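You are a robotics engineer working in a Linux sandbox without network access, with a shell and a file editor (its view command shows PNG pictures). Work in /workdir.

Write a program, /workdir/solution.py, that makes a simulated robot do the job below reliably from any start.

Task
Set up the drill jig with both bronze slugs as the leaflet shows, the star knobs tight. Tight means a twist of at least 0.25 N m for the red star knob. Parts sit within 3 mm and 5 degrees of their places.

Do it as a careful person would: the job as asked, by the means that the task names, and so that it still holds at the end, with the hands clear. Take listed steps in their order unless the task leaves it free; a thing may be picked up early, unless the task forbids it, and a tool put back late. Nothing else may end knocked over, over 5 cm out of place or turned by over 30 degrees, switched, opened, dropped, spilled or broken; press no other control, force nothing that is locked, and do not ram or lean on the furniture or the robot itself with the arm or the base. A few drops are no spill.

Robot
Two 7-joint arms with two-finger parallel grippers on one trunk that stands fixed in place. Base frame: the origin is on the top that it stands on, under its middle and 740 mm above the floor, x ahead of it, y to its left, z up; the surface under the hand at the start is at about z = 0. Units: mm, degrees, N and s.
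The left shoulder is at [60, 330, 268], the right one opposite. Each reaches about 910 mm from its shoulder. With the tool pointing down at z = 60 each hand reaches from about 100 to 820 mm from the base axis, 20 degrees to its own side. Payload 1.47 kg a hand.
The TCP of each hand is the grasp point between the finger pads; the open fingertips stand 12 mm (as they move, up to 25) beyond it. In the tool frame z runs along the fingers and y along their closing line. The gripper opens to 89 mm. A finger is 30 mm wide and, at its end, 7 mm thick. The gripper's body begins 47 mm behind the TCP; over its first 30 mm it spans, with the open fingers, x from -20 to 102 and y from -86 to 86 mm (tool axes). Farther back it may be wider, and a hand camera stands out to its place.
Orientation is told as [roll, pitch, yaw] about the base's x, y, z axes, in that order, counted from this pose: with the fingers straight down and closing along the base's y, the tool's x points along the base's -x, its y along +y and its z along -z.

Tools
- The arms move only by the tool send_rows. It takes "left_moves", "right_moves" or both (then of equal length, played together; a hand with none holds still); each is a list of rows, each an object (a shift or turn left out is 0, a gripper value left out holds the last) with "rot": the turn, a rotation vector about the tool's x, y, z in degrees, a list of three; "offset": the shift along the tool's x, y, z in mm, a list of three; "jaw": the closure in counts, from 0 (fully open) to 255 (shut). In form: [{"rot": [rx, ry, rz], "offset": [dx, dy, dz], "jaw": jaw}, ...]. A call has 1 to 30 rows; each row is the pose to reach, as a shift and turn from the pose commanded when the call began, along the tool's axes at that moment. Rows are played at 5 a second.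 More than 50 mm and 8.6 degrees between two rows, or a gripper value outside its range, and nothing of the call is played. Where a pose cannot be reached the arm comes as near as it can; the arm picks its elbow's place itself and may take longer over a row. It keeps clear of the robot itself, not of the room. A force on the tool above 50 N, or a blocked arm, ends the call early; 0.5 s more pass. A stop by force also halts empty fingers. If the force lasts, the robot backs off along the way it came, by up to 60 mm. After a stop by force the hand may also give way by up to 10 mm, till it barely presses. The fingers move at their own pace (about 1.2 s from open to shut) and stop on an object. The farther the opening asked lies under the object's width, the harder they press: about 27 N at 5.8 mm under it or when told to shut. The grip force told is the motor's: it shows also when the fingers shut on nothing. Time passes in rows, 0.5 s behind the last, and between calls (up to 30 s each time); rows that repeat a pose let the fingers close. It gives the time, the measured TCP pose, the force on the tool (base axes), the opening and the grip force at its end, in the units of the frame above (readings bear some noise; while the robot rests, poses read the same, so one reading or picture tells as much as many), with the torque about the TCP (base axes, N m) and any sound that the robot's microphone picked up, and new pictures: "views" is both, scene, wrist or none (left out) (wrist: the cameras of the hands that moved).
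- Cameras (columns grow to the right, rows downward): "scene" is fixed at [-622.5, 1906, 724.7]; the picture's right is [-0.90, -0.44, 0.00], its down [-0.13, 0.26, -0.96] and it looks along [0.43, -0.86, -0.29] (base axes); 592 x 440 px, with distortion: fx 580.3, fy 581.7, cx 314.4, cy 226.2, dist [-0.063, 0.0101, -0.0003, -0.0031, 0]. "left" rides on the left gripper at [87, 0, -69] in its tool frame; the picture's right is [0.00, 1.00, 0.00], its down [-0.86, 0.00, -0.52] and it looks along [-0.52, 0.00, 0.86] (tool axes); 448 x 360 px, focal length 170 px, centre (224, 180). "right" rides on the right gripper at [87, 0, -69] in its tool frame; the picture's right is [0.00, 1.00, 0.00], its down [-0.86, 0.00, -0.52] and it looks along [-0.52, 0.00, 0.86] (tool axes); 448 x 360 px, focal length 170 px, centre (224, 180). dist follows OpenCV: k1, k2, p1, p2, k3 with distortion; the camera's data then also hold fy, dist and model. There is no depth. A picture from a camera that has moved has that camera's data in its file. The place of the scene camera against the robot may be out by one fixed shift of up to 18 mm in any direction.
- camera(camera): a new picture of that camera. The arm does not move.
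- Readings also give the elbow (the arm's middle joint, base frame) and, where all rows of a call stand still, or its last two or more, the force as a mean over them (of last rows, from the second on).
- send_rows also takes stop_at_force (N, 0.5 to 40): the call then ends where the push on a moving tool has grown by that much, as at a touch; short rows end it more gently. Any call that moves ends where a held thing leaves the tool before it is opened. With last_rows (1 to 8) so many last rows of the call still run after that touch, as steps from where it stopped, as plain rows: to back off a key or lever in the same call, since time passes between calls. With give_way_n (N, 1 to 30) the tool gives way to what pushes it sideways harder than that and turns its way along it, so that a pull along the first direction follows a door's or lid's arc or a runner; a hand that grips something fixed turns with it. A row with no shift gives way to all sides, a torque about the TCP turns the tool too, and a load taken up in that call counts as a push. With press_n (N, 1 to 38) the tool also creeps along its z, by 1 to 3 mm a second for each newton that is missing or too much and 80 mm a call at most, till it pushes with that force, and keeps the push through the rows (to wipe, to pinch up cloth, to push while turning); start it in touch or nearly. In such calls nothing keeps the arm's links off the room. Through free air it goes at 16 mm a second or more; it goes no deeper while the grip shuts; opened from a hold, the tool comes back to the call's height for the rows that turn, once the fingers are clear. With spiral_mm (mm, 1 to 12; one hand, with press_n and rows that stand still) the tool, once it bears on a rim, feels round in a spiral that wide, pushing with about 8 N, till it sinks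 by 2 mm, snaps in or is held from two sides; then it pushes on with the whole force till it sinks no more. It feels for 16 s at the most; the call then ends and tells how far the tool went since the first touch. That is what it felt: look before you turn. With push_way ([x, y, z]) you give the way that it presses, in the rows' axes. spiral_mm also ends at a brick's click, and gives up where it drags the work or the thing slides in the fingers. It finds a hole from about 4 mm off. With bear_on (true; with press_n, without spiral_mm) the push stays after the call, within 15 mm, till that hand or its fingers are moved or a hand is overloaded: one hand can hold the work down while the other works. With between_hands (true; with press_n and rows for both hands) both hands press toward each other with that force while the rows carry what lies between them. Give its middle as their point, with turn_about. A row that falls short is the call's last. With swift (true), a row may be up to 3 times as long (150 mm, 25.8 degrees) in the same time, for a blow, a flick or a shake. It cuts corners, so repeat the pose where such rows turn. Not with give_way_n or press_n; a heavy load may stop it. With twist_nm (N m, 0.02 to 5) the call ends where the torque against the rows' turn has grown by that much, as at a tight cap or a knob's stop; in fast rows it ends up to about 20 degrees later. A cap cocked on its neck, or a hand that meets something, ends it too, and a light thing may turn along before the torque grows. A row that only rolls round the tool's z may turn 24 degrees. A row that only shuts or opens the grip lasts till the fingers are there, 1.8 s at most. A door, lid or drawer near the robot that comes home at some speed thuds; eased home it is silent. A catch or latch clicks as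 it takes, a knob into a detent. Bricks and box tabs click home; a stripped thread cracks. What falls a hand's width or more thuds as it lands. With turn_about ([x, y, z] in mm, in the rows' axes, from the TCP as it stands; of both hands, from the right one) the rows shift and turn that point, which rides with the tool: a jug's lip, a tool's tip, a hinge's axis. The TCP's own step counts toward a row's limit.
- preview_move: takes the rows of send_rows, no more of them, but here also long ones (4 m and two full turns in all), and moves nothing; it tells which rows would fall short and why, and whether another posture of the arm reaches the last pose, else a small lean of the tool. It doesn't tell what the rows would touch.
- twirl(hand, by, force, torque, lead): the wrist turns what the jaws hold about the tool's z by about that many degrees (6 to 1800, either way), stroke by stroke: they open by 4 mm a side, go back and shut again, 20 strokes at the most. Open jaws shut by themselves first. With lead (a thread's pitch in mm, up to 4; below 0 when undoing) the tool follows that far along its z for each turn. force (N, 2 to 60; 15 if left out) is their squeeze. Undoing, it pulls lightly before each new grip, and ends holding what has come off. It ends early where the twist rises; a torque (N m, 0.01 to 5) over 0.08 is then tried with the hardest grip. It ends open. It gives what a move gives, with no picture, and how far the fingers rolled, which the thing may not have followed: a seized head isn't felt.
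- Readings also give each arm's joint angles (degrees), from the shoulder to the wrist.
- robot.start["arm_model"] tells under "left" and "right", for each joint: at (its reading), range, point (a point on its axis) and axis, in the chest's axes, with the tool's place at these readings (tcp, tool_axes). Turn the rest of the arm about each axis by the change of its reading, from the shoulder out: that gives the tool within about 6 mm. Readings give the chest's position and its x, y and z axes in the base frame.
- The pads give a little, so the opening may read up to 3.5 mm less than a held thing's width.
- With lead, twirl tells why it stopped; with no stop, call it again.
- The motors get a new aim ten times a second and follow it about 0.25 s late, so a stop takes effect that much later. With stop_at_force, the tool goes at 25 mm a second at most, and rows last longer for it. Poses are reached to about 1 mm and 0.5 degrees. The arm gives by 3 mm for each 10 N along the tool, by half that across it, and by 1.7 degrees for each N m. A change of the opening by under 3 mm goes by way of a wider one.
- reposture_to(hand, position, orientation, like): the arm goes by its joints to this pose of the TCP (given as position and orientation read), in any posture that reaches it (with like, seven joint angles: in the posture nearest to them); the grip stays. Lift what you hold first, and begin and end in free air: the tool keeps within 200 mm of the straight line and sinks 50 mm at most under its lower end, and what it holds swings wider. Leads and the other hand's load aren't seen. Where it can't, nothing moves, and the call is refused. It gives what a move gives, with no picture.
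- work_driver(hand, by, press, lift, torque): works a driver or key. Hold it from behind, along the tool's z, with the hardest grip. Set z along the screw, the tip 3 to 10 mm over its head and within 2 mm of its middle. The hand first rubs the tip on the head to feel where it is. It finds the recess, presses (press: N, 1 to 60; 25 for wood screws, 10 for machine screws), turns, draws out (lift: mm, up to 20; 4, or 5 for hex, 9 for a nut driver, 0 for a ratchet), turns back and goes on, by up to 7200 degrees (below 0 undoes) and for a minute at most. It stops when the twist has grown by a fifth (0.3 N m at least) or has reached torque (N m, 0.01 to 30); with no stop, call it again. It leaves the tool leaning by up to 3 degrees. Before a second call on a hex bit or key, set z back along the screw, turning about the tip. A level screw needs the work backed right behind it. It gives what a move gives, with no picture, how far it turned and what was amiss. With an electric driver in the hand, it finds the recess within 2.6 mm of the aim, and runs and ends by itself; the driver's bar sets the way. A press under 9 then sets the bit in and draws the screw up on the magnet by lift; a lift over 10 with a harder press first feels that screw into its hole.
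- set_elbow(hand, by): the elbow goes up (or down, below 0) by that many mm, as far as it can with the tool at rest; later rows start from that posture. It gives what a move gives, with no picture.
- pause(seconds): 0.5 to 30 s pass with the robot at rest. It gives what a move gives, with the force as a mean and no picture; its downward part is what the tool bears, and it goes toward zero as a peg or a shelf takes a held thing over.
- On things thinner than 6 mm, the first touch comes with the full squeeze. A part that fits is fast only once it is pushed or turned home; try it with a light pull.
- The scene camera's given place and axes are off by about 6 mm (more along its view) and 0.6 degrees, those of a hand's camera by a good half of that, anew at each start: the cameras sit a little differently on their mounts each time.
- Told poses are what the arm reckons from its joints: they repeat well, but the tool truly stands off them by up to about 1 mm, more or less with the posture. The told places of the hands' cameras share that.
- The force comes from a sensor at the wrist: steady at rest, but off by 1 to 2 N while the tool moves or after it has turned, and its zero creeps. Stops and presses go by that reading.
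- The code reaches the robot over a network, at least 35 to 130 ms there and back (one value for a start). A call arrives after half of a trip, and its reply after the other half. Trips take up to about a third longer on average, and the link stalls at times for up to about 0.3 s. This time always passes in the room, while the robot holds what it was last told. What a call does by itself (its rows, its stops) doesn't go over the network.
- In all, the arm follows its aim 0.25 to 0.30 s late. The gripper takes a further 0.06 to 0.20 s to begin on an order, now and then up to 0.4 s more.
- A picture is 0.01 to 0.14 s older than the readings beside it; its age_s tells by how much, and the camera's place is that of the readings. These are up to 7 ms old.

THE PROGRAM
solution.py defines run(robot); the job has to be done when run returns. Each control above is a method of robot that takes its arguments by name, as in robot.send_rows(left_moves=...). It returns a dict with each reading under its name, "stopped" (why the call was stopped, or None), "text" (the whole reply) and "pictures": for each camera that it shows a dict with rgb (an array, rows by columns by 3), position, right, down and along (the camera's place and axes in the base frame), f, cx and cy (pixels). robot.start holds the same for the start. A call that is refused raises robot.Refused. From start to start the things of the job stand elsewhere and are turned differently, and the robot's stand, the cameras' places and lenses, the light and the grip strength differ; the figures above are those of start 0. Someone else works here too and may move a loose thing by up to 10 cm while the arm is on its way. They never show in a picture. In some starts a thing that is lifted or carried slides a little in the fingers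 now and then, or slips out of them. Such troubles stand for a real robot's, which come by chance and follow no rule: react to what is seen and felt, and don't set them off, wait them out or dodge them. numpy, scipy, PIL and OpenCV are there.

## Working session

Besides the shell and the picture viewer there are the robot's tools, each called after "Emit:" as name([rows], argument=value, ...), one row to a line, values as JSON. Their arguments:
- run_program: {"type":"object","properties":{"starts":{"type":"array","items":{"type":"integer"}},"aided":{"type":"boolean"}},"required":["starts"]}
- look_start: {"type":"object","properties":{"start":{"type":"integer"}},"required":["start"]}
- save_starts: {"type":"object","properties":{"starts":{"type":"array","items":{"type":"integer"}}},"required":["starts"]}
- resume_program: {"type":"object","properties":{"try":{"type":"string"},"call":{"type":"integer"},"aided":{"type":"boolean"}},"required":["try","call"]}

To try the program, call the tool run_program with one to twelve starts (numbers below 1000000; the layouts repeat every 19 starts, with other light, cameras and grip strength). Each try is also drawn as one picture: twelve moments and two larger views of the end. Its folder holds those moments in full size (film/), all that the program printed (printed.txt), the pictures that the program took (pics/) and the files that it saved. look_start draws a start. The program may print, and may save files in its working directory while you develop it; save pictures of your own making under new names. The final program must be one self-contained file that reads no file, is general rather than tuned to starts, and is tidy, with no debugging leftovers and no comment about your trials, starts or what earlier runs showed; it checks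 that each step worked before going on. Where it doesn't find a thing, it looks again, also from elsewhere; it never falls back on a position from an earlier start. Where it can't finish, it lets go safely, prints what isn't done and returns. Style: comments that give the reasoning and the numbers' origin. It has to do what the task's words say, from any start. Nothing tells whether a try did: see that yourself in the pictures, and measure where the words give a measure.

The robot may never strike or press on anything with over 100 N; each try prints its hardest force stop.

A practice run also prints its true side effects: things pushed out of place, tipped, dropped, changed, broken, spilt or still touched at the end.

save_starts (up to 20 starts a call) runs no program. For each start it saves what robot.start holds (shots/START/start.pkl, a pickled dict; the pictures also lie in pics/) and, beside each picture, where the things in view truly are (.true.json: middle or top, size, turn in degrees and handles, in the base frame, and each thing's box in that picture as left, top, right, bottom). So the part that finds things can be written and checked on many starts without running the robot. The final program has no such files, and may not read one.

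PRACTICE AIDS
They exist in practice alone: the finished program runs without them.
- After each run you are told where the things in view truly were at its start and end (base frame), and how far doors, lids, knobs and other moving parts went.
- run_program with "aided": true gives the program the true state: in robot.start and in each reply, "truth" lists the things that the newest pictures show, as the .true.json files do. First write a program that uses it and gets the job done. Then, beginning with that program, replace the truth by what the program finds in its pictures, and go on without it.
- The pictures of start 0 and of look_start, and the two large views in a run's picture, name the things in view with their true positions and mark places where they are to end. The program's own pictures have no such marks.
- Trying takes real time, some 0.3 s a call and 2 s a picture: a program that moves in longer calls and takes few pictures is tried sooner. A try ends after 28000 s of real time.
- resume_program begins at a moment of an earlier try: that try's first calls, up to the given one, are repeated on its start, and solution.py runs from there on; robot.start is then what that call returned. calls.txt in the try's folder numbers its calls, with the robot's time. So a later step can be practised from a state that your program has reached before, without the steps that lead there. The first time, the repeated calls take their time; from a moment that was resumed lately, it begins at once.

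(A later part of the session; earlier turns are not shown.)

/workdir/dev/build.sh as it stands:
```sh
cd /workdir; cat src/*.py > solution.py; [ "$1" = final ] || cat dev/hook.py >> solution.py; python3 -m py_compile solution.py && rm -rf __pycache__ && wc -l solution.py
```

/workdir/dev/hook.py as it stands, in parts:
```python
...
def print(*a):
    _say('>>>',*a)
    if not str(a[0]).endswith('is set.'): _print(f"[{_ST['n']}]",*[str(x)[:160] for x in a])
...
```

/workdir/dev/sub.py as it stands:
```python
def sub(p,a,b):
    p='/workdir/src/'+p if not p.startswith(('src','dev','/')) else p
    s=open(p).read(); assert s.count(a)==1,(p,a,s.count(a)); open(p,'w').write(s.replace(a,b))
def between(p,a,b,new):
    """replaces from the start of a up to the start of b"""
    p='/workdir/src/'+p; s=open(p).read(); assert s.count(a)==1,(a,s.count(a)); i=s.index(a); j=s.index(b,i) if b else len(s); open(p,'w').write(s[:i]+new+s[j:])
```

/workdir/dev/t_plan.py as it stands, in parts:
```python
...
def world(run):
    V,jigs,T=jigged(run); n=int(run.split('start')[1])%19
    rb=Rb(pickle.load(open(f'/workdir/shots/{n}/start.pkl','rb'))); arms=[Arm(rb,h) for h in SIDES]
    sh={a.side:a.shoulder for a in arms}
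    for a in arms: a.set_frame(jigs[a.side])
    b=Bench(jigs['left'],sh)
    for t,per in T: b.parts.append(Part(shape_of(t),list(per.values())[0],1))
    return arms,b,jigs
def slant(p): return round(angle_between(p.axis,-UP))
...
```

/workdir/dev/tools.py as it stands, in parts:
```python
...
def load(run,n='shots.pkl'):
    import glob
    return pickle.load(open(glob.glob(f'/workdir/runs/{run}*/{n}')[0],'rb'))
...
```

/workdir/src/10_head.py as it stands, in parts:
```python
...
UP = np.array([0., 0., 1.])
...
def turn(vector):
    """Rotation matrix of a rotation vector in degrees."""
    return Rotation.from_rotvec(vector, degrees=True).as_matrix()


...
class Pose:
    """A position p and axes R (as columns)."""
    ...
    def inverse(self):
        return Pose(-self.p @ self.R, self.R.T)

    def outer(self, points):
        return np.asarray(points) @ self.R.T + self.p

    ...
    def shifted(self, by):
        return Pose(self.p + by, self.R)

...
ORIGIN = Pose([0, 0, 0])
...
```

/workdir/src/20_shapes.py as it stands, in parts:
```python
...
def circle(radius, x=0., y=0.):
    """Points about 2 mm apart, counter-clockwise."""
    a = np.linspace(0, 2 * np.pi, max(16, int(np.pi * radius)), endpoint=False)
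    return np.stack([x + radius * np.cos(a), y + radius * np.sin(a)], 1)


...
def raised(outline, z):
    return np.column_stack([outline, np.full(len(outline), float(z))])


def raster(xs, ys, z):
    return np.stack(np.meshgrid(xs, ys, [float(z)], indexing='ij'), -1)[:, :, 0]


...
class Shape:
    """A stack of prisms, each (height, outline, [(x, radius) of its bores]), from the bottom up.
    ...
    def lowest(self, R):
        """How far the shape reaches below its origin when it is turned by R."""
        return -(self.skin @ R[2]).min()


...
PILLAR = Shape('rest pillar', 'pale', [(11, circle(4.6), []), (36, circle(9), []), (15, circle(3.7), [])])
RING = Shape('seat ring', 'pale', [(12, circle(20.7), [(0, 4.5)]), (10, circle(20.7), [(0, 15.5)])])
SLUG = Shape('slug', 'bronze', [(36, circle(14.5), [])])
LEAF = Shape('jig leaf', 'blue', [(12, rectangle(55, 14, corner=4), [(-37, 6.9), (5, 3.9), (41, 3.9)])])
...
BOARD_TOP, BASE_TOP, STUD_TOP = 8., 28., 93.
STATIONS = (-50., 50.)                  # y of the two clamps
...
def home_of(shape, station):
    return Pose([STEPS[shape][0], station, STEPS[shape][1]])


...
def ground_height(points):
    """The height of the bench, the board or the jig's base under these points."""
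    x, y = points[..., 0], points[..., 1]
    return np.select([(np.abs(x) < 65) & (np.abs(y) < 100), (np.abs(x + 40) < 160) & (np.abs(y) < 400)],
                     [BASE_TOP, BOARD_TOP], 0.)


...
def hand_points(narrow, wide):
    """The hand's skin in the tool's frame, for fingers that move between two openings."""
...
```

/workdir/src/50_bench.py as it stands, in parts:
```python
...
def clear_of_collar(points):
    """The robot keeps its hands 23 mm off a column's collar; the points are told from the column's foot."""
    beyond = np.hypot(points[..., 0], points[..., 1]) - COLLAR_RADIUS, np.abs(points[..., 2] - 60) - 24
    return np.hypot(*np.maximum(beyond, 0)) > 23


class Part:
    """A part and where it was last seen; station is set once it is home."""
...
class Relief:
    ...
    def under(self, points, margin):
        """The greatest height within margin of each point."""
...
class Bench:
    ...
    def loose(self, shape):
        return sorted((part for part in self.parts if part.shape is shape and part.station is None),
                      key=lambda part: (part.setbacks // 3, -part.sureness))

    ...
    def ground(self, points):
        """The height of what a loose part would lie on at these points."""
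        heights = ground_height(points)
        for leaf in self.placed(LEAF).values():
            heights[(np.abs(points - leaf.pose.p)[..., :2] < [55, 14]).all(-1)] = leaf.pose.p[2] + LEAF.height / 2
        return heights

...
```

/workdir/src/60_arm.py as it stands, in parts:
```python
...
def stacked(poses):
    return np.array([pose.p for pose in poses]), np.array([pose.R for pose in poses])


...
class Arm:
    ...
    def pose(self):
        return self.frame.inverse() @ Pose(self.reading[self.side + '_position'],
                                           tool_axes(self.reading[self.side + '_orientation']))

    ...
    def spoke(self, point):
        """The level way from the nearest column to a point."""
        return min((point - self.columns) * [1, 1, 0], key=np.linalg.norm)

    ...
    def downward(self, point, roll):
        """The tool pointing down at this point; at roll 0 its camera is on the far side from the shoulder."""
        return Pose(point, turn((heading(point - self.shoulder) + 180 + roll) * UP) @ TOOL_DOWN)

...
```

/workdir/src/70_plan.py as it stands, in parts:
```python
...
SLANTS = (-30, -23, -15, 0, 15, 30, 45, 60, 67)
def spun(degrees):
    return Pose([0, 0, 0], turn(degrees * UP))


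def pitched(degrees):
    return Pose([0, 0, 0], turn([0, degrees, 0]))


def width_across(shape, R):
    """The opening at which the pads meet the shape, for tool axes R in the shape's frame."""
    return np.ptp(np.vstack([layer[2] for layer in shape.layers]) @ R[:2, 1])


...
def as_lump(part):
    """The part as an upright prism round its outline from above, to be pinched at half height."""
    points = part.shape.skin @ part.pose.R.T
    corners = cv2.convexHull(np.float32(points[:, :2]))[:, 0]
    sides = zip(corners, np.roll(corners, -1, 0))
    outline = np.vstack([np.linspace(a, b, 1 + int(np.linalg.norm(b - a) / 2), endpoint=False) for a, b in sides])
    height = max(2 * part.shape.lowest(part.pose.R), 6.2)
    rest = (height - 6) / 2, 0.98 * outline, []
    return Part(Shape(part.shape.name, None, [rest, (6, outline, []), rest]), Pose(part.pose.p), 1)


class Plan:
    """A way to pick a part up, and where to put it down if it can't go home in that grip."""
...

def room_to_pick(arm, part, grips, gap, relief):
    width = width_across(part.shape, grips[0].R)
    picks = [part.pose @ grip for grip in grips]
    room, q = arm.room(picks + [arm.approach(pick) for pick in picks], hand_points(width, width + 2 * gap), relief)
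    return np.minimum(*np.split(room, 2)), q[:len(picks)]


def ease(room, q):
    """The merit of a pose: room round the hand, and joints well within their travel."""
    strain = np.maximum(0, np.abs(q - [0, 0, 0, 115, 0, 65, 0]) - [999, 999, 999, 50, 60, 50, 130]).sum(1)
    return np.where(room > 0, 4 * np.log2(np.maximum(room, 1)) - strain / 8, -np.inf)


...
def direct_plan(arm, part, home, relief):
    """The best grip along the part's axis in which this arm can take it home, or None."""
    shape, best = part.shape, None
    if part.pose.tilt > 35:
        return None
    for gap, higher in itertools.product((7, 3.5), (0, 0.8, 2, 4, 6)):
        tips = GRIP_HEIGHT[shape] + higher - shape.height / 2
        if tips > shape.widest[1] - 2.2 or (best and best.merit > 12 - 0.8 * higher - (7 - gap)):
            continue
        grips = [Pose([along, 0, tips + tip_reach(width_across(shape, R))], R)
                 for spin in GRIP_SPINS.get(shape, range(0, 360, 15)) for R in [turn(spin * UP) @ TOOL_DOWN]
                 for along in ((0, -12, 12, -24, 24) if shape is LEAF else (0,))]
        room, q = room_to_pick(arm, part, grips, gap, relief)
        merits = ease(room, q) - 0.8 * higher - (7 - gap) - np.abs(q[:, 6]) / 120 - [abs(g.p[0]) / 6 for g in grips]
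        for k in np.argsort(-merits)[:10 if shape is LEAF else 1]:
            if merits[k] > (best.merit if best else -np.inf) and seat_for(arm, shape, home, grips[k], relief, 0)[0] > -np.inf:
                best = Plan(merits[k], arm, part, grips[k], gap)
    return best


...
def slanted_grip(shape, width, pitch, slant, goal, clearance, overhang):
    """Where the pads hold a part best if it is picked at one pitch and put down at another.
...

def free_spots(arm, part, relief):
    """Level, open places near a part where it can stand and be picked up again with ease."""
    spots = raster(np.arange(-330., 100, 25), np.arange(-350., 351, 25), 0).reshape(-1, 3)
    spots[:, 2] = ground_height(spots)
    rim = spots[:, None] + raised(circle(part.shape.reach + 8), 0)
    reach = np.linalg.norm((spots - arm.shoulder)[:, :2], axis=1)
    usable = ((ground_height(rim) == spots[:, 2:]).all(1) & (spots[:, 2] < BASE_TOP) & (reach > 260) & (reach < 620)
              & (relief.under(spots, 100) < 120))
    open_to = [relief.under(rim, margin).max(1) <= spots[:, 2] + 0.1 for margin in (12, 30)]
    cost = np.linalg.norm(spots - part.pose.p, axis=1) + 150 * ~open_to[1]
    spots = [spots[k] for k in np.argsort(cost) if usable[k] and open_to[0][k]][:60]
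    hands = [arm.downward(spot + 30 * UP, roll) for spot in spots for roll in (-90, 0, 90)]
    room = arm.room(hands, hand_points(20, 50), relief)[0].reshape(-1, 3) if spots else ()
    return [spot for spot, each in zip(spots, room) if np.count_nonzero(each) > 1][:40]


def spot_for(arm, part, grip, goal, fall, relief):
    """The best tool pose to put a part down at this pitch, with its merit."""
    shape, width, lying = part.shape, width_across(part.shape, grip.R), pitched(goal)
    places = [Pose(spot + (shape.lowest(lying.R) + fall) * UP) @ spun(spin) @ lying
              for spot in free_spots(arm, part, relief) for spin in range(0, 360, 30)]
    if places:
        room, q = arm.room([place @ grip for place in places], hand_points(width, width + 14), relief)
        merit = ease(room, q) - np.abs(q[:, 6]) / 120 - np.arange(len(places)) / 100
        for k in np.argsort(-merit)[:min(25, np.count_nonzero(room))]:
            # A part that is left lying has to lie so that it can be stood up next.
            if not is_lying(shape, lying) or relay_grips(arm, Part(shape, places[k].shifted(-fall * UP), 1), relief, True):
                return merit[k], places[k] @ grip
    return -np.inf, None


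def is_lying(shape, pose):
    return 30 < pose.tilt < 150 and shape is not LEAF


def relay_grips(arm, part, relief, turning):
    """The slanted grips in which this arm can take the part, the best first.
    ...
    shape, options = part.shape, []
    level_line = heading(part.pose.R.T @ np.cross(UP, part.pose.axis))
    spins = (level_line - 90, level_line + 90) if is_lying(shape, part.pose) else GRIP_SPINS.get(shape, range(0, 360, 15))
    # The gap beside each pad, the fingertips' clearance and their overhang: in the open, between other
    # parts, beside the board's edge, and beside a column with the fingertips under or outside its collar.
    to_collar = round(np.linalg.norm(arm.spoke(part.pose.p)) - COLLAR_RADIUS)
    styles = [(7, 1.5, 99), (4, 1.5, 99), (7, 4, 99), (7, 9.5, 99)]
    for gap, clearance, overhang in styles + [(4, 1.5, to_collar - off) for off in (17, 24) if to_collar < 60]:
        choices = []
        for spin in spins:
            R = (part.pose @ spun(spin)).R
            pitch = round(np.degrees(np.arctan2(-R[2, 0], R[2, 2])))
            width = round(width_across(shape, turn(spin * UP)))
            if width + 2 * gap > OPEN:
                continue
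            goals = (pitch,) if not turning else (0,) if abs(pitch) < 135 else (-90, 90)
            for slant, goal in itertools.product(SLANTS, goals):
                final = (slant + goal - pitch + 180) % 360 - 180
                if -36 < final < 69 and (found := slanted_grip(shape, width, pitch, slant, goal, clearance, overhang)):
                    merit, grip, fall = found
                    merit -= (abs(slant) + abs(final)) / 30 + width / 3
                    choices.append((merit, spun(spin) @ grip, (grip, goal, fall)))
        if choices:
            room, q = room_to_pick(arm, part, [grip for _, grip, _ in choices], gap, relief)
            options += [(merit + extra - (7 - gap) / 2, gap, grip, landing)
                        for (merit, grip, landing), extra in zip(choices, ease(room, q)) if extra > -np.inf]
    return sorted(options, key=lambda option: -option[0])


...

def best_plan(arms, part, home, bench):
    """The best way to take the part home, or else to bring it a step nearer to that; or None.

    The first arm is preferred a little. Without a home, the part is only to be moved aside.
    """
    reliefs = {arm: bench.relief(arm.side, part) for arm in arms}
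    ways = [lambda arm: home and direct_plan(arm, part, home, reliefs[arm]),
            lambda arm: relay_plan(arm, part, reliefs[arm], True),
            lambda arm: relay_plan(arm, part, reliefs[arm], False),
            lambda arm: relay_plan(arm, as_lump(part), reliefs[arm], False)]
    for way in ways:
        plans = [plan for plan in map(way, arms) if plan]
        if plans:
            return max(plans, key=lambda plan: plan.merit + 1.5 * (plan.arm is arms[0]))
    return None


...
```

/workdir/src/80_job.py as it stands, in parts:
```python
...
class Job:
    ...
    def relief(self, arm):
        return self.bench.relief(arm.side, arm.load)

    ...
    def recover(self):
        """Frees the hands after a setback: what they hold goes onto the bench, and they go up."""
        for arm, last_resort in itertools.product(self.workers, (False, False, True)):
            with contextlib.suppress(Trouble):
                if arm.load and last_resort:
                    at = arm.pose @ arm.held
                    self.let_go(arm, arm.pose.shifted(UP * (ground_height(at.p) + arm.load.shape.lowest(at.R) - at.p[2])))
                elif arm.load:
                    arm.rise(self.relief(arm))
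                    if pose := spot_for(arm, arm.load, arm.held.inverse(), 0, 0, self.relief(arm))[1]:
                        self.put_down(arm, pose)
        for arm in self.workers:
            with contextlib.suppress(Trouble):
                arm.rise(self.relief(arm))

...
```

```bash
cd /workdir; ls dev; cat dev/t_plan.py dev/tp.sh dev/mkposes.py dev/tr.sh dev/t_cov.py dev/hook.py dev/sub.py
```

```text
base.py
build.sh
cal.pkl
collect.py
colstats.py
dims.py
hook.py
kin.py
lib.py
measure.py
mkcache.py
mkposes.py
mktruth.py
ortho.py
replay.py
sub.py
t_cal.py
t_calls.py
t_cov.py
t_dbg.py
t_dbg2.py
t_f.py
t_find.py
t_find2.py
t_home.py
t_ih.py
t_ih2.py
t_jig.py
t_plan.py
t_route.py
t_route2.py
t_x.py
tools.py
tp.sh
tr.sh
truth.pkl
exec(open('/workdir/dev/lib.py').read())
class Rb:
    def __init__(s,st): s.start=st
def world(run):
    V,jigs,T=jigged(run); n=int(run.split('start')[1])%19
    rb=Rb(pickle.load(open(f'/workdir/shots/{n}/start.pkl','rb'))); arms=[Arm(rb,h) for h in SIDES]
    sh={a.side:a.shoulder for a in arms}
    for a in arms: a.set_frame(jigs[a.side])
    b=Bench(jigs['left'],sh)
    for t,per in T: b.parts.append(Part(shape_of(t),list(per.values())[0],1))
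    return arms,b,jigs
def slant(p): return round(angle_between(p.axis,-UP))
if __name__=='__main__':
  for run in RUNS[int(sys.argv[1])::2]:
    arms,b,jigs=world(run); t0=time.time(); out=[]
    for shape in STEPS:
        for part,st in zip(sorted(b.loose(shape),key=lambda p:p.pose.p[1]),STATIONS):
            for it in range(4):
                rel={h:b.relief(h,part) for h in SIDES}; home=home_of(shape,st)
                P=[p for p in [best_plan(arms,part,home,b)] if p]
                where=f'{shape.name.split()[-1]}@{np.round(jigs["left"].outer(part.pose.p)[:2]).astype(int).tolist()}/{part.pose.tilt:.0f}'
                if not P: out.append('NO PLAN '+where); break
                p=max(P,key=lambda p:p.merit)
                if len(viewpoints(p.arm,part.pose.p,rel[p.arm.side]))<2: out.append('NO VIEW '+where)
                if p.aside is None:
                    if p.merit<7.5: out.append(f'tight {where} {p.merit:.1f} {p.arm.side[0]}')
                    break
                out.append(f'turn {where} {p.arm.side[0]} {slant(p.pick)}>{slant(p.aside)} m{p.merit:.0f}')
                new=p.aside@p.grip.inverse()
                part.put(new.at_height(ground_height(new.p)+shape.lowest(new.R)))
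            part.station=st
    print(run[4:],f'{time.time()-t0:.0f}s','; '.join(out),flush=True)
cd /workdir; (OMP_NUM_THREADS=1 python3 dev/t_plan.py 0 > /tmp/p0.txt 2>&1 &  OMP_NUM_THREADS=1 python3 dev/t_plan.py 1 > /tmp/p1.txt 2>&1; wait); cut -c1-600 /tmp/p0.txt /tmp/p1.txt
import sys; A=sys.argv[1:]; sys.argv=['x']; __name__='m'
exec(open('/workdir/dev/t_plan.py').read())
rng=np.random.default_rng(int(A[0])); out=[]
for run in RUNS[int(A[0])::2]:
    arms,b,jigs=world(run); parts=list(b.parts)
    for k in range(7):
        part=parts[rng.integers(len(parts))]; old=part.pose; shape=part.shape
        for _ in range(100):
            p=old.p+rng.uniform(30,100)*level(rng.uniform(0,360))
            tilt=rng.choice({PILLAR:[0,90],SLUG:[0,90],GUIDE:[0,90,180],KNOB:[0,57,180],RING:[0,180]}.get(shape,[0]))
            R=turn(rng.uniform(0,360)*UP)@turn([0,tilt,0]); p[2]=ground_height(p)+shape.lowest(R)
            sk=Pose(p,R).outer(shape.skin)
            if (b.relief('left',part).under(sk,4)<=ground_height(p)+.1).all() and ground_height(p)<20 and not b.taken(p): break
        else: continue
        part.put(Pose(p,R)); pl=best_plan(arms,part,home_of(shape,50),b)
        if not pl: print(run,'NO PLAN',shape.name,jigs['left'].outer(p).round(),tilt,flush=True)
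        else:
            V=viewpoints(pl.arm,p,b.relief(pl.arm.side))
            if len(V)<2: print(run,'NO VIEW',shape.name,jigs['left'].outer(p).round(),tilt,flush=True)
            P=lambda x:x and (x.p,x.R)
            out.append((run,parts.index(part),P(part.pose),pl.arm.side,[P(v) for v in V],P(pl.before),P(pl.aside),P(pl.grip),pl.width,pl.opening))
        part.put(old)
pickle.dump(out,open(f'/tmp/poses{A[0]}.pkl','wb')); print(len(out))
cd /workdir; (OMP_NUM_THREADS=1 python3 dev/t_route2.py 0 > /tmp/p0.txt 2>&1 &  OMP_NUM_THREADS=1 python3 dev/t_route2.py 1 > /tmp/p1.txt 2>&1; wait); cut -c1-220 /tmp/p0.txt /tmp/p1.txt
import sys; A=sys.argv[1:]; sys.argv=['x']; __name__='m'
exec(open('/workdir/dev/t_plan.py').read())
arms,b,jigs=world('008_start22'); J=jigs['left']
for k in A:
    shape=list(STEPS)[int(k[0])]; tilt=int(k[2:] or 0); R=turn([0,tilt,0])
    print(shape.name,tilt)
    for r in (86,92,97,105,125):
        row=[]
        for bearing in (-110,-80,-50,-20,10,40,70):
            p=J.inner(np.array([60,330,0])+r*level(bearing)); p[2]=ground_height(p)+shape.lowest(R)
            if r<66+min(shape.radius,21): row.append('   .   '); continue
            b.parts=[Part(shape,Pose(p,turn((bearing+90)*UP)@R),1)]
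            pl=best_plan(arms,b.parts[0],home_of(shape,50),b)
            nv=[len(viewpoints(a,p,b.relief(a.side)))//2 for a in arms]
            row.append(('NONE ' if not pl else f"{pl.arm.side[0]}{'D' if pl.aside is None else 'r'}{slant(pl.pick):<3d}")+''.join(map(str,nv)))
        print(r,' '.join(row),flush=True)


# ======================= DEV HOOK (not part of the final program)
import pickle as _pk, time as _tm, traceback as _tb, sys as _sys
_PROF={}; _LOG=[]; _F=open('dev.txt','w'); _T0=_tm.time(); _ST={'n':0,'t':0,'truth':{}}
def _say(*a):
    _F.write(f"[{_ST['n']} {_ST['t']:.0f}s] "+' '.join(str(x) for x in a)+'\n'); _F.flush()
def _r(x,n=1): return np.round(np.asarray(x,float),n).tolist()
_print=print
def print(*a):
    _say('>>>',*a)
    if not str(a[0]).endswith('is set.'): _print(f"[{_ST['n']}]",*[str(x)[:160] for x in a])
class _Proxy:
    def __init__(s,r): s._r=r; s.start=r.start; s.Refused=r.Refused
    def __getattr__(s,k):
        f=getattr(s._r,k)
        def g(**kw):
            t0=_tm.time()
            try: r=f(**kw); kk=k+('V' if kw.get('views') else ''); _PROF[kk]=_PROF.get(kk,0)+_tm.time()-t0
            except s.Refused as e: _say('REFUSED',k,str(e)[:200],{a:_r(b) for a,b in kw.items() if a in('position','like','orientation')}); raise
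            _ST['n']+=1; _ST['t']=r.get('time_s',_ST['t'])
            if r.get('truth'): _ST['truth']=r['truth']
            _LOG.append(('call',_ST['n'],k,kw,{a:b for a,b in r.items() if a!='pictures'}))
            if r.get('stopped') and TOUCHED not in r['stopped']: _say('STOP',k,r['stopped'][:200])
            for l in r.get('text','').split('\n'):
                if 'short by' in l or 'sound' in l or 'heard' in l: _say('TEXT',k,l[:200])
            return r
        return g
def _P(p): return (p.p,p.R)
_view=Arm.view
def _v(s,in_hand=False):
    v=_view(s,in_hand); v.n=_ST['n']; picture=s.reading['pictures'][s.side]
    _LOG.append(('view',_ST['n'],s.side,dict({a:b for a,b in picture.items() if a!='rgb'},eye=_P(s.eye)),_P(s.frame),_P(s.pose),s.width,_P(s.mount),s.tint,s.load and s.load.shape.name,s.load and _P(s.held),in_hand))
    return v
Arm.view=_v
_JOB=[None]
def _true(shape,p):
    a=_JOB[0].workers[0]; T=[t for t in _ST['truth'] if t['name'].split()[-1]==shape.name.split()[-1]]
    if not T: return ''
    t=min(T,key=lambda t:np.linalg.norm(a.frame.outer(p)-t['centre'])); return f"true-est {_r(t['centre']-a.frame.outer(p))} tilt {t['tilt']}"
def _wrap(owner,name,after=None,before=None):
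    f=getattr(owner,name) if owner else globals()[name]
    def g(*a,**k):
        if before: before(*a,**k)
        r=f(*a,**k)
        if after: after(r,*a,**k)
        return r
    setattr(owner,name,g) if owner else globals().__setitem__(name,g)
def _fit(f): return f"{_r(f.pose.p)} tilt {f.pose.tilt:.1f} sup {f.support:.2f} ex {f.explained:.0f}"
_wrap(None,'calibrate',lambda r,*a:_say('calibrate',_r(r[0].p),_r(ORIGIN.step_to(r[1])),round(r[2],2)))
_wrap(None,'find_parts',lambda r,sh,v,lo,hi,*a:_say('find',sh.name,len(v),int(hi[0]-lo[0]),[(_r(f.pose.p,0),round(f.pose.tilt),round(float(f.sureness),2)) for f in r[:4]]))
_wrap(Job,'inspect',lambda r,j,a,p:_say('inspected',a.side,p.shape.name,_r(p.pose.p),round(p.pose.tilt),_true(p.shape,p.pose.p)))
_wrap(Job,'grasp',lambda r,j,p,pl:_say('grasped w',pl.arm.width,'want',round(pl.width,1),'err',_r(pl.arm.pose.p-pl.pick.p)),lambda j,p,pl:_say('plan',pl.arm.side,'merit',round(pl.merit,1),'slant',round(angle_between(pl.pick.axis,-UP)),'aside',pl.aside and (_r(pl.aside.p,0),round(angle_between(pl.aside.axis,-UP)))))
_wrap(None,'fit_in_hand',lambda r,sh,h,v:_say('inhand',_r(h.step_to(r.pose)),f'sup {r.support:.2f} ex {r.explained:.0f}',_true(sh,(_JOB[0].workers[0].pose@r.pose).p)))
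_wrap(None,'sight_home',lambda r,sh,st,*a:_say('home',_r(home_of(sh,st).step_to(r)[[0,1,5]])))
_wrap(None,'fit_at_home',lambda r,sh,p,v,o:_say('athome',len(v),_r(r.pose.p-p.p),f'tilt {r.pose.tilt:.1f} sup {r.support:.2f} sure {r.sureness:.2f}',_true(sh,r.pose.p)))
_wrap(Job,'feel_in',lambda r,j,a,s:_say('felt',round(r,1),_r((a.pose@a.held).p-s.p),a.reading[a.side+'_force']))
_wrap(Job,'tighten',lambda r,j,a:_say('tight tips',round(a.pose.p[2]-tip_reach(a.held_width),1)))
_wrap(Job,'get_ready',lambda r,j:_say('ready',f'{_tm.time()-_T0:.0f}s real'))
_wrap(Job,'__init__',lambda r,j,rb:_JOB.__setitem__(0,j))
_run=run
def run(robot):
    try: _run(_Proxy(robot))
    except BaseException: _say(_tb.format_exc()); raise
    finally:
        _say('end',f'{_tm.time()-_T0:.0f}s real',{k:round(v) for k,v in _PROF.items()}); _pk.dump(_LOG,open('log.pkl','wb'))
def sub(p,a,b):
    p='/workdir/src/'+p if not p.startswith(('src','dev','/')) else p
    s=open(p).read(); assert s.count(a)==1,(p,a,s.count(a)); open(p,'w').write(s.replace(a,b))
def between(p,a,b,new):
    """replaces from the start of a up to the start of b"""
    p='/workdir/src/'+p; s=open(p).read(); assert s.count(a)==1,(a,s.count(a)); i=s.index(a); j=s.index(b,i) if b else len(s); open(p,'w').write(s[:i]+new+s[j:])
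```

```bash
cd /workdir; cat > /tmp/e.py <<'EOF'
exec(open('/workdir/dev/sub.py').read())
sub('70_plan.py','''def room_to_pick(arm, part, grips, gap, relief):
    width = width_across(part.shape, grips[0].R)
    picks = [part.pose @ grip for grip in grips]
''','''def room_to_pick(arm, part, grips, width, gap, relief):
    picks = [part.pose @ grip for grip in grips]
''')
sub('70_plan.py','''        room, q = room_to_pick(arm, part, grips, gap, relief)
        merits''','''        room, q = room_to_pick(arm, part, grips, width_across(shape, grips[0].R), gap, relief)
        merits''')
sub('70_plan.py','''def spot_for(arm, part, grip, goal, fall, relief):
    """The best tool pose to put a part down at this pitch, with its merit."""
    shape, width, lying = part.shape, width_across(part.shape, grip.R), pitched(goal)
''','''def spot_for(arm, part, grip, width, goal, fall, relief):
    """The best tool pose to put a part down with goal as its pitch, and the merit of that."""
    shape, lying = part.shape, pitched(goal)
''')
sub('70_plan.py','''        choices = []
        for spin in spins:''','''        choices = {}
        for spin in spins:''')
sub('70_plan.py','''                    choices.append((merit, spun(spin) @ grip, (grip, goal, fall)))
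        if choices:
            room, q = room_to_pick(arm, part, [grip for _, grip, _ in choices], gap, relief)
            options += [(merit + extra - (7 - gap) / 2, gap, grip, landing)
                        for (merit, grip, landing), extra in zip(choices, ease(room, q)) if extra > -np.inf]
''','''                    choices.setdefault(width, []).append((merit, spun(spin) @ grip, (grip, width, goal, fall)))
        for width, alike in choices.items():
            room, q = room_to_pick(arm, part, [grip for _, grip, _ in alike], width, gap, relief)
            options += [(merit + extra - (7 - gap) / 2, gap, grip, landing)
                        for (merit, grip, landing), extra in zip(alike, ease(room, q)) if extra > -np.inf]
''')
sub('80_job.py','spot_for(arm, arm.load, arm.held.inverse(), 0, 0, self.relief(arm))[1]','spot_for(arm, arm.load, arm.held.inverse(), arm.width, 0, 0, self.relief(arm))[1]')
sub('dev/t_plan.py','new=p.aside@p.grip.inverse()','new=p.aside@p.pick.inverse()@part.pose')
sub('dev/mkposes.py','P(pl.grip)','P(part.pose.inverse()@pl.pick)')
EOF
python3 /tmp/e.py; bash dev/build.sh; time bash dev/tp.sh
```

```text
1927 solution.py
start0 16s turn slug@[260, 373]/0 l 15>15 m34; turn guide@[163, -47]/179 l 30>59 m15; turn guide@[154, -144]/90 l 23>67 m16; turn guide@[156, 346]/177 l 30>57 m6; turn guide@[255, 131]/90 l 23>67 m21; tight washer@[254, 205]/0 6.5 l
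start20 5s tight washer@[255, 205]/0 6.5 l
start22 8s turn knob@[212, -333]/0 l 0>0 m32
start24 9s tight washer@[256, 204]/0 6.6 l; turn knob@[148, 232]/0 r 15>15 m31
start26 9s turn slug@[151, 261]/0 r 23>23 m34; tight washer@[256, 205]/0 6.6 l
start28 6s NO PLAN leaf@[205, 317]/23
start31 12s turn pillar@[510, -169]/90 l 30>30 m25; turn pillar@[230, -220]/90 l 23>67 m17; turn ring@[146, 238]/14 r 18>26 m29
start33 6s tight washer@[254, 157]/0 7.2 l
start36 9s turn guide@[117, 34]/0 l 15>15 m35; tight washer@[254, 205]/0 6.5 l
start10 11s turn slug@[177, -39]/89 l 23>66 m26; turn guide@[576, 298]/91 l 30>30 m19; turn guide@[481, 206]/91 l 23>68 m17; tight washer@[256, 206]/0 6.5 l
start21 8s tight washer@[255, 157]/0 7.2 l; turn knob@[187, -115]/57 l 30>27 m28
start23 9s turn guide@[177, -304]/0 l 23>23 m34
start25 6s tight washer@[257, 205]/0 6.6 l
start27 9s tight washer@[205, 107]/0 7.3 l; turn knob@[170, -393]/0 r 30>30 m29; turn knob@[70, 66]/0 r 23>23 m28
start30 8s turn knob@[195, -405]/52 r 23>23 m26; turn knob@[304, -421]/52 r 0>52 m20
start32 8s tight washer@[254, 204]/0 6.5 l; turn knob@[193, -83]/57 l 23>34 m28
start35 12s turn slug@[243, -410]/0 l 30>30 m33; tight guide@[504, -53]/0 7.3 l; turn knob@[137, 225]/0 r 15>15 m31
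start37 9s turn slug@[278, 375]/0 l 15>15 m34; tight washer@[257, 205]/0 6.6 l
real	1m54.592s
user	3m42.801s
sys	0m1.746s
```

```bash
cd /workdir; cat > dev/t_x.py <<'EOF'
import sys; A=sys.argv[1:]; sys.argv=['x']; __name__='m'
exec(open('/workdir/dev/t_plan.py').read())
arms,b,jigs=world('008_start28'); J=jigs['left']
for p in b.parts: print(p.shape.name,J.outer(p.pose.p).round(),round(p.pose.tilt), p.pose.p.round())
for sh in (PILLAR,RING,SLUG):
    for p,st in zip(b.loose(sh),STATIONS): p.station=st
part=[p for p in b.loose(LEAF) if p.pose.tilt>10][0]
print(part.pose.R.round(2))
print(part.pose.outer(LEAF.skin).min(0),part.pose.outer(LEAF.skin).max(0), ground_height(part.pose.p))
L=as_lump(part); print(L.shape.height,L.shape.widest,[round(width_across(L.shape,turn(s*UP))) for s in range(0,180,15)])
for a in arms:
    rel=b.relief(a.side,part)
    print(a.side,a.spoke(part.pose.p),[len(relay_grips(a,x,rel,t)) for x,t in ((part,True),(part,False),(L,False))], len(free_spots(a,part,rel)))
EOF
python3 dev/t_x.py; ls shots/9/pics 2>/dev/null; ls shots/9
```

```text
seat ring [414. 189.  18.] 0 [  3. 159.  18.]
slug [515. 278.  26.] 0 [105. 247.  26.]
rest pillar [429. 383.  39.] 0 [ 19. 353.  39.]
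jig leaf [205. 317.  11.] 23 [-205.  288.   11.]
drill guide [280. 340.  19.] 0 [-130.  310.   19.]
washer [257. 206.  17.] 0 [-154.  176.   17.]
seat ring [ 361. -322.   18.] 0 [ -53. -352.   18.]
slug [236. -44.  26.] 0 [-176.  -74.   26.]
rest pillar [515. 143.  39.] 0 [104. 112.  39.]
jig leaf [239.  47.  14.] 0 [-173.   17.   14.]
drill guide [ 440. -258.   18.] 0 [  26. -289.   18.]
washer [ 257. -144.   17.] 0 [-156. -174.   17.]
star knob [214. 138.  19.] 0 [-197.  109.   19.]
star knob [ 145. -105.   11.] 0 [-267. -135.   11.]
[[ 0.03  0.92 -0.38]
 [-1.    0.03  0.  ]
 [ 0.01  0.38  0.92]]
[-222.1   232.38   -0.51] [-188.92  342.89   22.56] 0.0
23.092532863491346 [-3.  3.] [111, 112, 108, 97, 80, 58, 33, 53, 76, 94, 106, 112]
left [144.74 -13.68   0.  ] [0, 0, 0] 0
right [141.81 -11.96   0.  ] [0, 0, 0] 3
000_left.json
000_left.png
000_left.true.json
000_right.json
000_right.png
000_right.true.json
000_scene.json
000_scene.png
000_scene.true.json
pics
start.pkl
```

```bash
cd /workdir; cat >> dev/t_x.py <<'EOF'
for slant_ in SLANTS:
    for cl in (1.5,4,9.5):
        f=slanted_grip(L.shape,33,0,slant_,0,cl,99)
        if f:
            row=[]
            for a in arms:
                rel=b.relief(a.side,part)
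                for spin in (90,270):
                    pick=L.pose@spun(spin)@f[1]; sk=hand_points(33,47); pts=pick.outer(sk)
                    bad=pts[pts[:,2]<=rel.under(pts,2)-0.2]
                    row.append((int(a.room([pick],sk,rel)[0][0]),len(bad),int(bad[:,2].max()) if len(bad) else None, bool(clear_of_collar(pts-arms[0].columns[0]).all())))
            print(slant_,cl,f[1].p.round(),row)
EOF
python3 dev/t_x.py | tail -30; ls runs; ls runs/015* | head
```

```text
jig leaf [239.  47.  14.] 0 [-173.   17.   14.]
drill guide [ 440. -258.   18.] 0 [  26. -289.   18.]
washer [ 257. -144.   17.] 0 [-156. -174.   17.]
star knob [214. 138.  19.] 0 [-197.  109.   19.]
star knob [ 145. -105.   11.] 0 [-267. -135.   11.]
[[ 0.03  0.92 -0.38]
 [-1.    0.03  0.  ]
 [ 0.01  0.38  0.92]]
[-222.1   232.38   -0.51] [-188.92  342.89   22.56] 0.0
23.092532863491346 [-3.  3.] [111, 112, 108, 97, 80, 58, 33, 53, 76, 94, 106, 112]
left [144.74 -13.68   0.  ] [0, 0, 0] 0
right [141.81 -11.96   0.  ] [0, 0, 0] 3
-30 1.5 [-2.  0. 19.] [(0, 18, 7, False), (0, 33, 111, False), (0, 18, 7, False), (0, 39, 111, False)]
-30 4 [-1.  0. 21.] [(0, 12, 7, False), (0, 28, 113, False), (0, 12, 7, False), (0, 32, 113, False)]
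-23 1.5 [ 0.  0. 19.] [(0, 24, 85, False), (0, 43, 112, False), (0, 24, 85, False), (0, 44, 112, False)]
-23 4 [ 1.  0. 22.] [(0, 14, 88, False), (0, 34, 115, False), (0, 14, 88, False), (0, 34, 115, False)]
-15 1.5 [ 3.  0. 18.] [(0, 41, 111, False), (0, 54, 109, False), (0, 41, 111, False), (0, 54, 109, False)]
-15 4 [ 3.  0. 21.] [(0, 25, 114, False), (0, 38, 112, False), (0, 25, 114, False), (0, 38, 112, False)]
0 1.5 [-7.  0. 14.] [(0, 64, 105, False), (0, 70, 105, False), (0, 64, 105, False), (0, 70, 105, False)]
0 4 [-7.  0. 17.] [(0, 44, 108, False), (0, 50, 108, False), (0, 44, 108, False), (0, 50, 108, False)]
15 1.5 [-3.  0. 18.] [(0, 54, 109, False), (0, 41, 111, False), (0, 54, 109, False), (0, 41, 111, False)]
15 4 [-3.  0. 21.] [(0, 38, 112, False), (0, 25, 114, False), (0, 38, 112, False), (0, 25, 114, False)]
30 1.5 [ 2.  0. 19.] [(0, 33, 111, False), (0, 18, 7, False), (0, 39, 111, False), (0, 18, 7, False)]
30 4 [ 1.  0. 21.] [(0, 28, 113, False), (0, 12, 7, False), (0, 32, 113, False), (0, 12, 7, False)]
45 1.5 [ 6.  0. 18.] [(0, 25, 81, False), (0, 22, 7, False), (0, 46, 96, False), (0, 22, 7, False)]
45 4 [ 6.  0. 21.] [(0, 15, 84, False), (0, 12, 7, False), (0, 36, 99, False), (0, 12, 7, False)]
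60 1.5 [11.  0. 15.] [(0, 22, 7, False), (0, 22, 7, True), (0, 57, 86, False), (0, 22, 7, True)]
60 4 [11.  0. 18.] [(0, 12, 7, False), (0, 12, 7, True), (0, 47, 89, False), (0, 12, 7, True)]
67 1.5 [13.  0. 14.] [(0, 33, 7, False), (0, 38, 19, True), (0, 71, 77, False), (0, 38, 19, True)]
67 4 [14.  0. 17.] [(0, 15, 7, False), (0, 15, 7, True), (0, 55, 80, False), (0, 15, 7, True)]
002_start1
003_start0
004_start0
005_start0
005_start10
006_start10
007_start10
008_start20
008_start21
008_start22
008_start23
008_start24
008_start25
008_start26
008_start27
008_start28
009_start30
009_start31
009_start32
009_start33
009_start34
009_start35
009_start36
009_start37
010_start39
010_start41
011_start58
011_start60
012_start60
013_start48
013_start57
014_start57
015_start49
015_start76
016_start57
016_start76
017_start58
018_start58
019_start0
runs/015_start49:
calls.txt
dev.txt
film
film.png
log.pkl
pics
printed.txt
solution.py
```

```bash
cd /workdir; cat > dev/t_x.py <<'EOF'
import sys; A=sys.argv[1:]; sys.argv=['x']; __name__='m'
exec(open('/workdir/dev/t_plan.py').read())
arms,b,jigs=world('008_start28'); J=jigs['left']
for sh in (PILLAR,RING,SLUG):
    for p,st in zip(b.loose(sh),STATIONS): p.station=st
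part=[p for p in b.loose(LEAF) if p.pose.tilt>10][0]
for a in arms:
  rel=b.relief(a.side,part)
  for cl in (4,5.5,6.5,7.5):
    for slant_ in SLANTS:
        f=slanted_grip(LEAF,28,0,slant_,0,cl,99)
        if f:
            row=[]
            for spin in (0,180):
                for along in (-42,-24,0,24,42):
                    g=(spun(spin)@f[1]).shifted([along,0,0])
                    row.append(int(room_to_pick(a,part,[g],28,4,rel)[0][0]))
            if any(row): print(a.side,cl,slant_,round(f[0],1),row)
EOF
python3 dev/t_x.py | tail -30
```

```text
left 4 60 6.3 [0, 0, 0, 0, 4, 0, 0, 0, 0, 0]
left 5.5 60 4.2 [0, 0, 0, 0, 4, 0, 0, 0, 0, 0]
```

```bash
cd /workdir; cat > /tmp/e.py <<'EOF'
exec(open('/workdir/dev/sub.py').read())
sub('70_plan.py','''    height = max(2 * part.shape.lowest(part.pose.R), 6.2)
    rest = (height - 6) / 2, 0.98 * outline, []
    return Part(Shape(part.shape.name, None, [rest, (6, outline, []), rest]), Pose(part.pose.p), 1)''','''    rest = max(part.shape.lowest(part.pose.R) - 4.5, 0.1), 0.98 * outline, []
    return Part(Shape(part.shape.name, None, [rest, (9, outline, []), rest]), Pose(part.pose.p), 1)''')
EOF
python3 /tmp/e.py; bash dev/build.sh; cat > dev/t_x.py <<'EOF'
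import sys; A=sys.argv[1:]; sys.argv=['x']; __name__='m'
exec(open('/workdir/dev/t_plan.py').read())
arms,b,jigs=world('008_start28'); J=jigs['left']
for sh in (PILLAR,RING,SLUG):
    for p,st in zip(b.loose(sh),STATIONS): p.station=st
part=[p for p in b.loose(LEAF) if p.pose.tilt>10][0]
L=as_lump(part)
for a in arms:
    rel=b.relief(a.side,part)
    G=relay_grips(a,L,rel,False)
    print(a.side,[(round(m,1),gap,slant(L.pose@g),(L.pose@g).p.round().tolist()) for m,gap,g,l in G], len(free_spots(a,part,rel)),len(free_spots(a,L,rel)))
t=time.time(); p=best_plan(arms,part,home_of(LEAF,50),b); print(time.time()-t,p and (p.arm.side,slant(p.pick),J.outer(p.aside.p)))
EOF
python3 dev/t_x.py
```

```text
1926 solution.py
left [(np.float64(-6.5), 7, 45, [-204.0, 283.0, 36.0])] 0 0
right [(np.float64(-6.6), 7, 45, [-204.0, 283.0, 36.0]), (np.float64(-11.3), 7, 60, [-205.0, 275.0, 34.0]), (np.float64(-12.7), 7, 60, [-203.0, 278.0, 33.0]), (np.float64(-12.9), 7, 67, [-205.0, 273.0, 33.0])] 3 3
1.511021614074707 ('right', 45, array([ 85.77, 153.88,  36.2 ]))
```

```bash
cd /workdir; cat > /tmp/e.py <<'EOF'
exec(open('/workdir/dev/sub.py').read())
between('70_plan.py','def free_spots(','def is_lying(','''def is_open(footprints, ground, relief, margin):
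    """Which footprints lie wholly on ground of this height, with nothing within margin of them."""
    return ((ground_height(footprints) == ground[:, None])
            & (relief.under(footprints, margin) < ground[:, None] + 0.1)).all(1)


def free_spots(arm, part, relief):
    """Level, open places near a part where it can stand and be picked up again with ease."""
    spots = raster(np.arange(-330., 100, 25), np.arange(-350., 351, 25), 0).reshape(-1, 3)
    spots[:, 2] = ground_height(spots)
    rims = spots[:, None] + raised(circle(min(part.shape.reach, 32) + 8), 0)
    reach = np.linalg.norm((spots - arm.shoulder)[:, :2], axis=1)
    usable = (is_open(rims, spots[:, 2], relief, 12) & (spots[:, 2] < BASE_TOP) & (reach > 260) & (reach < 620)
              & (relief.under(spots, 100) < 120))
    cost = np.linalg.norm(spots - part.pose.p, axis=1) + 150 * ~is_open(rims, spots[:, 2], relief, 30)
    spots = [spots[k] for k in np.argsort(cost) if usable[k]][:60]
    hands = [arm.downward(spot + 30 * UP, roll) for spot in spots for roll in (-90, 0, 90)]
    room = arm.room(hands, hand_points(20, 50), relief)[0].reshape(-1, 3) if spots else ()
    return [spot for spot, each in zip(spots, room) if np.count_nonzero(each) > 1][:40]


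def spot_for(arm, part, grip, width, rest, fall, relief):
    """The best tool pose to put a part down so that it is tilted like rest, and the merit of that."""
    shape = part.shape
    places = [Pose(spot + (shape.lowest(rest.R) + fall) * UP) @ spun(spin) @ rest
              for spot in free_spots(arm, part, relief) for spin in range(0, 360, 30)]
    if places:
        footprints = np.array([place.outer(1.1 * shape.skin) for place in places])
        room, q = arm.room([place @ grip for place in places], hand_points(width, width + 14), relief)
        room *= is_open(footprints, ground_height(stacked(places)[0]), relief, 12)
        merit = ease(room, q) - np.abs(q[:, 6]) / 120 - np.arange(len(places)) / 100
        for k in np.argsort(-merit)[:min(25, np.count_nonzero(room))]:
            # A part that is left lying has to lie so that it can be stood up next.
            left = Part(shape, places[k].shifted(-fall * UP), 1)
            if not is_lying(shape, rest) or relay_grips(arm, left, relief, True):
                return merit[k], places[k] @ grip
    return -np.inf, None


''')
between('70_plan.py','''                    choices.setdefault(width''','def best_plan(','''                    choices.setdefault(width, []).append((merit, spun(spin) @ grip, pitched(goal) @ spun(-spin), fall))
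        for width, alike in choices.items():
            room, q = room_to_pick(arm, part, [choice[1] for choice in alike], width, gap, relief)
            options += [(merit + extra - (7 - gap) / 2, gap, grip, width, rest, fall)
                        for (merit, grip, rest, fall), extra in zip(alike, ease(room, q)) if extra > -np.inf]
    return sorted(options, key=lambda option: -option[0])


def relay_plan(arm, part, relief, turning):
    """The best slanted grip in which this arm can put the part down in the open, or None."""
    best, tried = None, set()
    for merit, gap, grip, width, rest, fall in relay_grips(arm, part, relief, turning):
        # Grips that end with the hand at the same slant and height suit the same spots.
        end = rest @ grip
        landing = round(end.R[2, 0], 2), round(end.p[2] + fall)
        if landing not in tried and len(tried) < 4:
            tried.add(landing)
            extra, aside = spot_for(arm, part, grip, width, rest, fall, relief)
            if merit + extra > (best.merit if best else -np.inf):
                best = Plan(merit + extra, arm, part, grip, gap, aside)
    return best


''')
sub('80_job.py','arm.held.inverse(), arm.width, 0, 0, self.relief(arm))[1]','arm.held.inverse(), arm.width, ORIGIN, 0, self.relief(arm))[1]')
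EOF
python3 /tmp/e.py; bash dev/build.sh; time bash dev/tp.sh
```

```text
1937 solution.py
start0 15s turn slug@[260, 373]/0 l 15>15 m34; turn guide@[163, -47]/179 l 30>59 m15; turn guide@[154, -144]/90 l 23>67 m16; turn guide@[156, 346]/177 l 30>57 m6; turn guide@[255, 131]/90 l 23>67 m21; tight washer@[254, 205]/0 6.5 l
start20 5s tight washer@[255, 205]/0 6.5 l
start22 8s turn knob@[212, -333]/0 l 0>0 m32
start24 8s tight washer@[256, 204]/0 6.6 l; turn knob@[148, 232]/0 r 15>15 m31
start26 8s turn slug@[151, 261]/0 r 23>23 m34; tight washer@[256, 205]/0 6.6 l
start28 8s turn leaf@[205, 317]/23 l 45>45 m4
start31 10s turn pillar@[510, -169]/90 l 30>30 m25; turn pillar@[205, -170]/90 l 23>67 m27; turn ring@[146, 238]/14 r 18>26 m29
start33 5s tight washer@[254, 157]/0 7.2 l
start36 8s turn guide@[117, 34]/0 l 15>15 m35; tight washer@[254, 205]/0 6.5 l
start10 10s turn slug@[177, -39]/89 l 60>29 m27; turn guide@[576, 298]/91 l 30>30 m19; turn guide@[481, 206]/91 l 23>68 m17; tight washer@[256, 206]/0 6.5 l
start21 8s tight washer@[255, 157]/0 7.2 l; turn knob@[187, -115]/57 l 30>27 m28
start23 9s turn guide@[177, -304]/0 l 23>23 m34
start25 6s tight washer@[257, 205]/0 6.6 l
start27 9s tight washer@[205, 107]/0 7.3 l; turn knob@[170, -393]/0 r 30>30 m29; turn knob@[70, 66]/0 r 23>23 m28
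start30 8s turn knob@[195, -405]/52 r 23>23 m26; turn knob@[304, -421]/52 r 0>52 m20
start32 7s tight washer@[254, 204]/0 6.5 l; turn knob@[193, -83]/57 l 23>34 m28
start35 11s turn slug@[243, -410]/0 l 30>30 m33; tight guide@[504, -53]/0 7.3 l; turn knob@[137, 225]/0 r 15>15 m31
start37 9s turn slug@[278, 375]/0 l 15>15 m34; tight washer@[257, 205]/0 6.6 l
real	1m46.949s
user	3m29.369s
sys	0m1.737s
```

```bash
cd /workdir; (OMP_NUM_THREADS=1 timeout 560 python3 dev/t_cov.py 4,180 4,90 > /tmp/c0.txt 2>&1 & OMP_NUM_THREADS=1 timeout 560 python3 dev/t_cov.py 2,90 0,90 6 > /tmp/c1.txt 2>&1; wait); cat /tmp/c0.txt /tmp/c1.txt
```

```text
drill guide 180
86 NONE 11 NONE 11 NONE 11 NONE 11 NONE 11 NONE 11 NONE 10
92 NONE 11 rr23 11 lr30 11 rr23 11 lr30 11 lr30 11 lr30 10
97 NONE 11 lr30 11 lr30 11 lr30 11 lr30 11 lr30 11 lr30 10
105 lr30 11 lr30 11 rr60 11 rr60 11 lr30 11 lr30 11 lr30 10
125 rr67 11 rr60 11 rr60 11 rr60 11 rr60 11 lr30 11 lr30 10
drill guide 90
86 NONE 11 NONE 11 NONE 11 NONE 11 NONE 11 NONE 11 NONE 10
92 lr30 11 rr23 11 rr23 11 rr23 11 lr30 11 lr30 11 lr30 10
97 lr30 11 rr23 11 rr23 11 rr23 11 rr23 11 lr30 11 lr30 10
105 lr30 11 rr23 11 rr23 11 rr23 11 lr30 11 lr30 11 lr30 10
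125 lr30 11 lr30 11 rr15 11 rr15 11 lr30 11 lr30 11 lr30 10
slug 90
86 lr30 11 lr30 11 rr23 11 rr23 11 lr30 11 lr30 11 lr30 10
92 lr30 11 rr23 11 rr23 11 rr23 11 lr30 11 lr30 11 lr30 10
97 lr30 11 rr23 11 rr23 11 rr23 11 lr30 11 lr30 11 lr30 10
105 lr30 11 rr23 11 lr30 11 rr23 11 lr30 11 lr30 11 lr30 10
125 lr30 11 lr30 11 rr15 11 rr15 11 lr30 11 lr30 11 lr30 10
rest pillar 90
86 NONE 11 NONE 11 NONE 11 NONE 11 NONE 11 NONE 11 NONE 10
92 NONE 11 NONE 11 NONE 11 NONE 11 NONE 11 NONE 11 NONE 10
97 lr30 11 lr30 11 rr30 11 rr60 11 lr30 11 lr30 11 lr30 10
105 lr30 11 lr30 11 lr30 11 lr30 11 lr30 11 lr30 11 lr30 10
125 lr30 11 lr30 11 lr30 11 lr30 11 lr30 11 lr30 11 lr30 10
star knob 0
86 NONE 11 NONE 11 NONE 11 NONE 11 NONE 11 NONE 11 NONE 10
92 lr30 11 rr23 11 rr23 11 rr23 11 lr30 11 lr30 11 lr30 10
97 lr30 11 rr23 11 rr23 11 rr23 11 lr30 11 lr30 11 lr30 10
105 lr30 11 rr23 11 rr23 11 rr23 11 lr30 11 lr30 11 lr30 10
125 lr30 11 lr30 11 lr30 11 lr30 11 lr30 11 lr30 11 lr30 10
```

```bash
cd /workdir; cat > dev/t_x.py <<'EOF'
import json,numpy as np,collections
for n in range(19):
    T={}
    for c in ('scene','left','right'):
        try: d=json.load(open(f'/workdir/shots/{n}/000_{c}.true.json'))
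        except Exception as e: continue
        for t in (d if isinstance(d,list) else d.get('things',[])): T[t['name']+str(np.round(t.get('centre',t.get('top',[0]))))]=t
    names=[t for t in T.values()]
    if n==0: print([ (t['name']) for t in names]); print(names[0])
    J=[t for t in names if 'base' in t['name'] or t['name']=='drill jig']
    kit=('pillar','ring','slug','leaf','guide','washer','knob')
    o=np.array(J[0]['centre']) if J else np.zeros(3)
    print(n,o.round(),[(t['name'][:10],(np.array(t.get('centre',t.get('top')))-[o[0],o[1],0]).round().astype(int).tolist(),np.round(t.get('size',[0])).astype(int).tolist()) for t in names if t['name'].split()[-1] not in kit and t not in J and 'board' not in t['name']])
EOF
python3 dev/t_x.py | cut -c1-420
```

```text
[]Traceback (most recent call last):
  File "/workdir/dev/t_x.py", line 9, in <module>
    if n==0: print([ (t['name']) for t in names]); print(names[0])
                                                         ~~~~~^^^
IndexError: list index out of range
```

```bash
cd /workdir; head -c 1200 shots/0/000_scene.true.json; ls shots
```

```text
0
1
10
11
12
13
14
15
16
17
18
2
3
4
5
6
7
8
9head: cannot open 'shots/0/000_scene.true.json' for reading: No such file or directory
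```

```bash
cd /workdir; ls shots/0 shots/0/pics; head -c 900 shots/9/000_scene.true.json
```

```text
shots/0:
pics
start.pkl

shots/0/pics:
000_left.json
000_left.png
000_left.true.json
000_right.json
000_right.png
000_right.true.json
000_scene.json
000_scene.png
000_scene.true.jsonhead: cannot open 'shots/9/000_scene.true.json' for reading: No such file or directory
```

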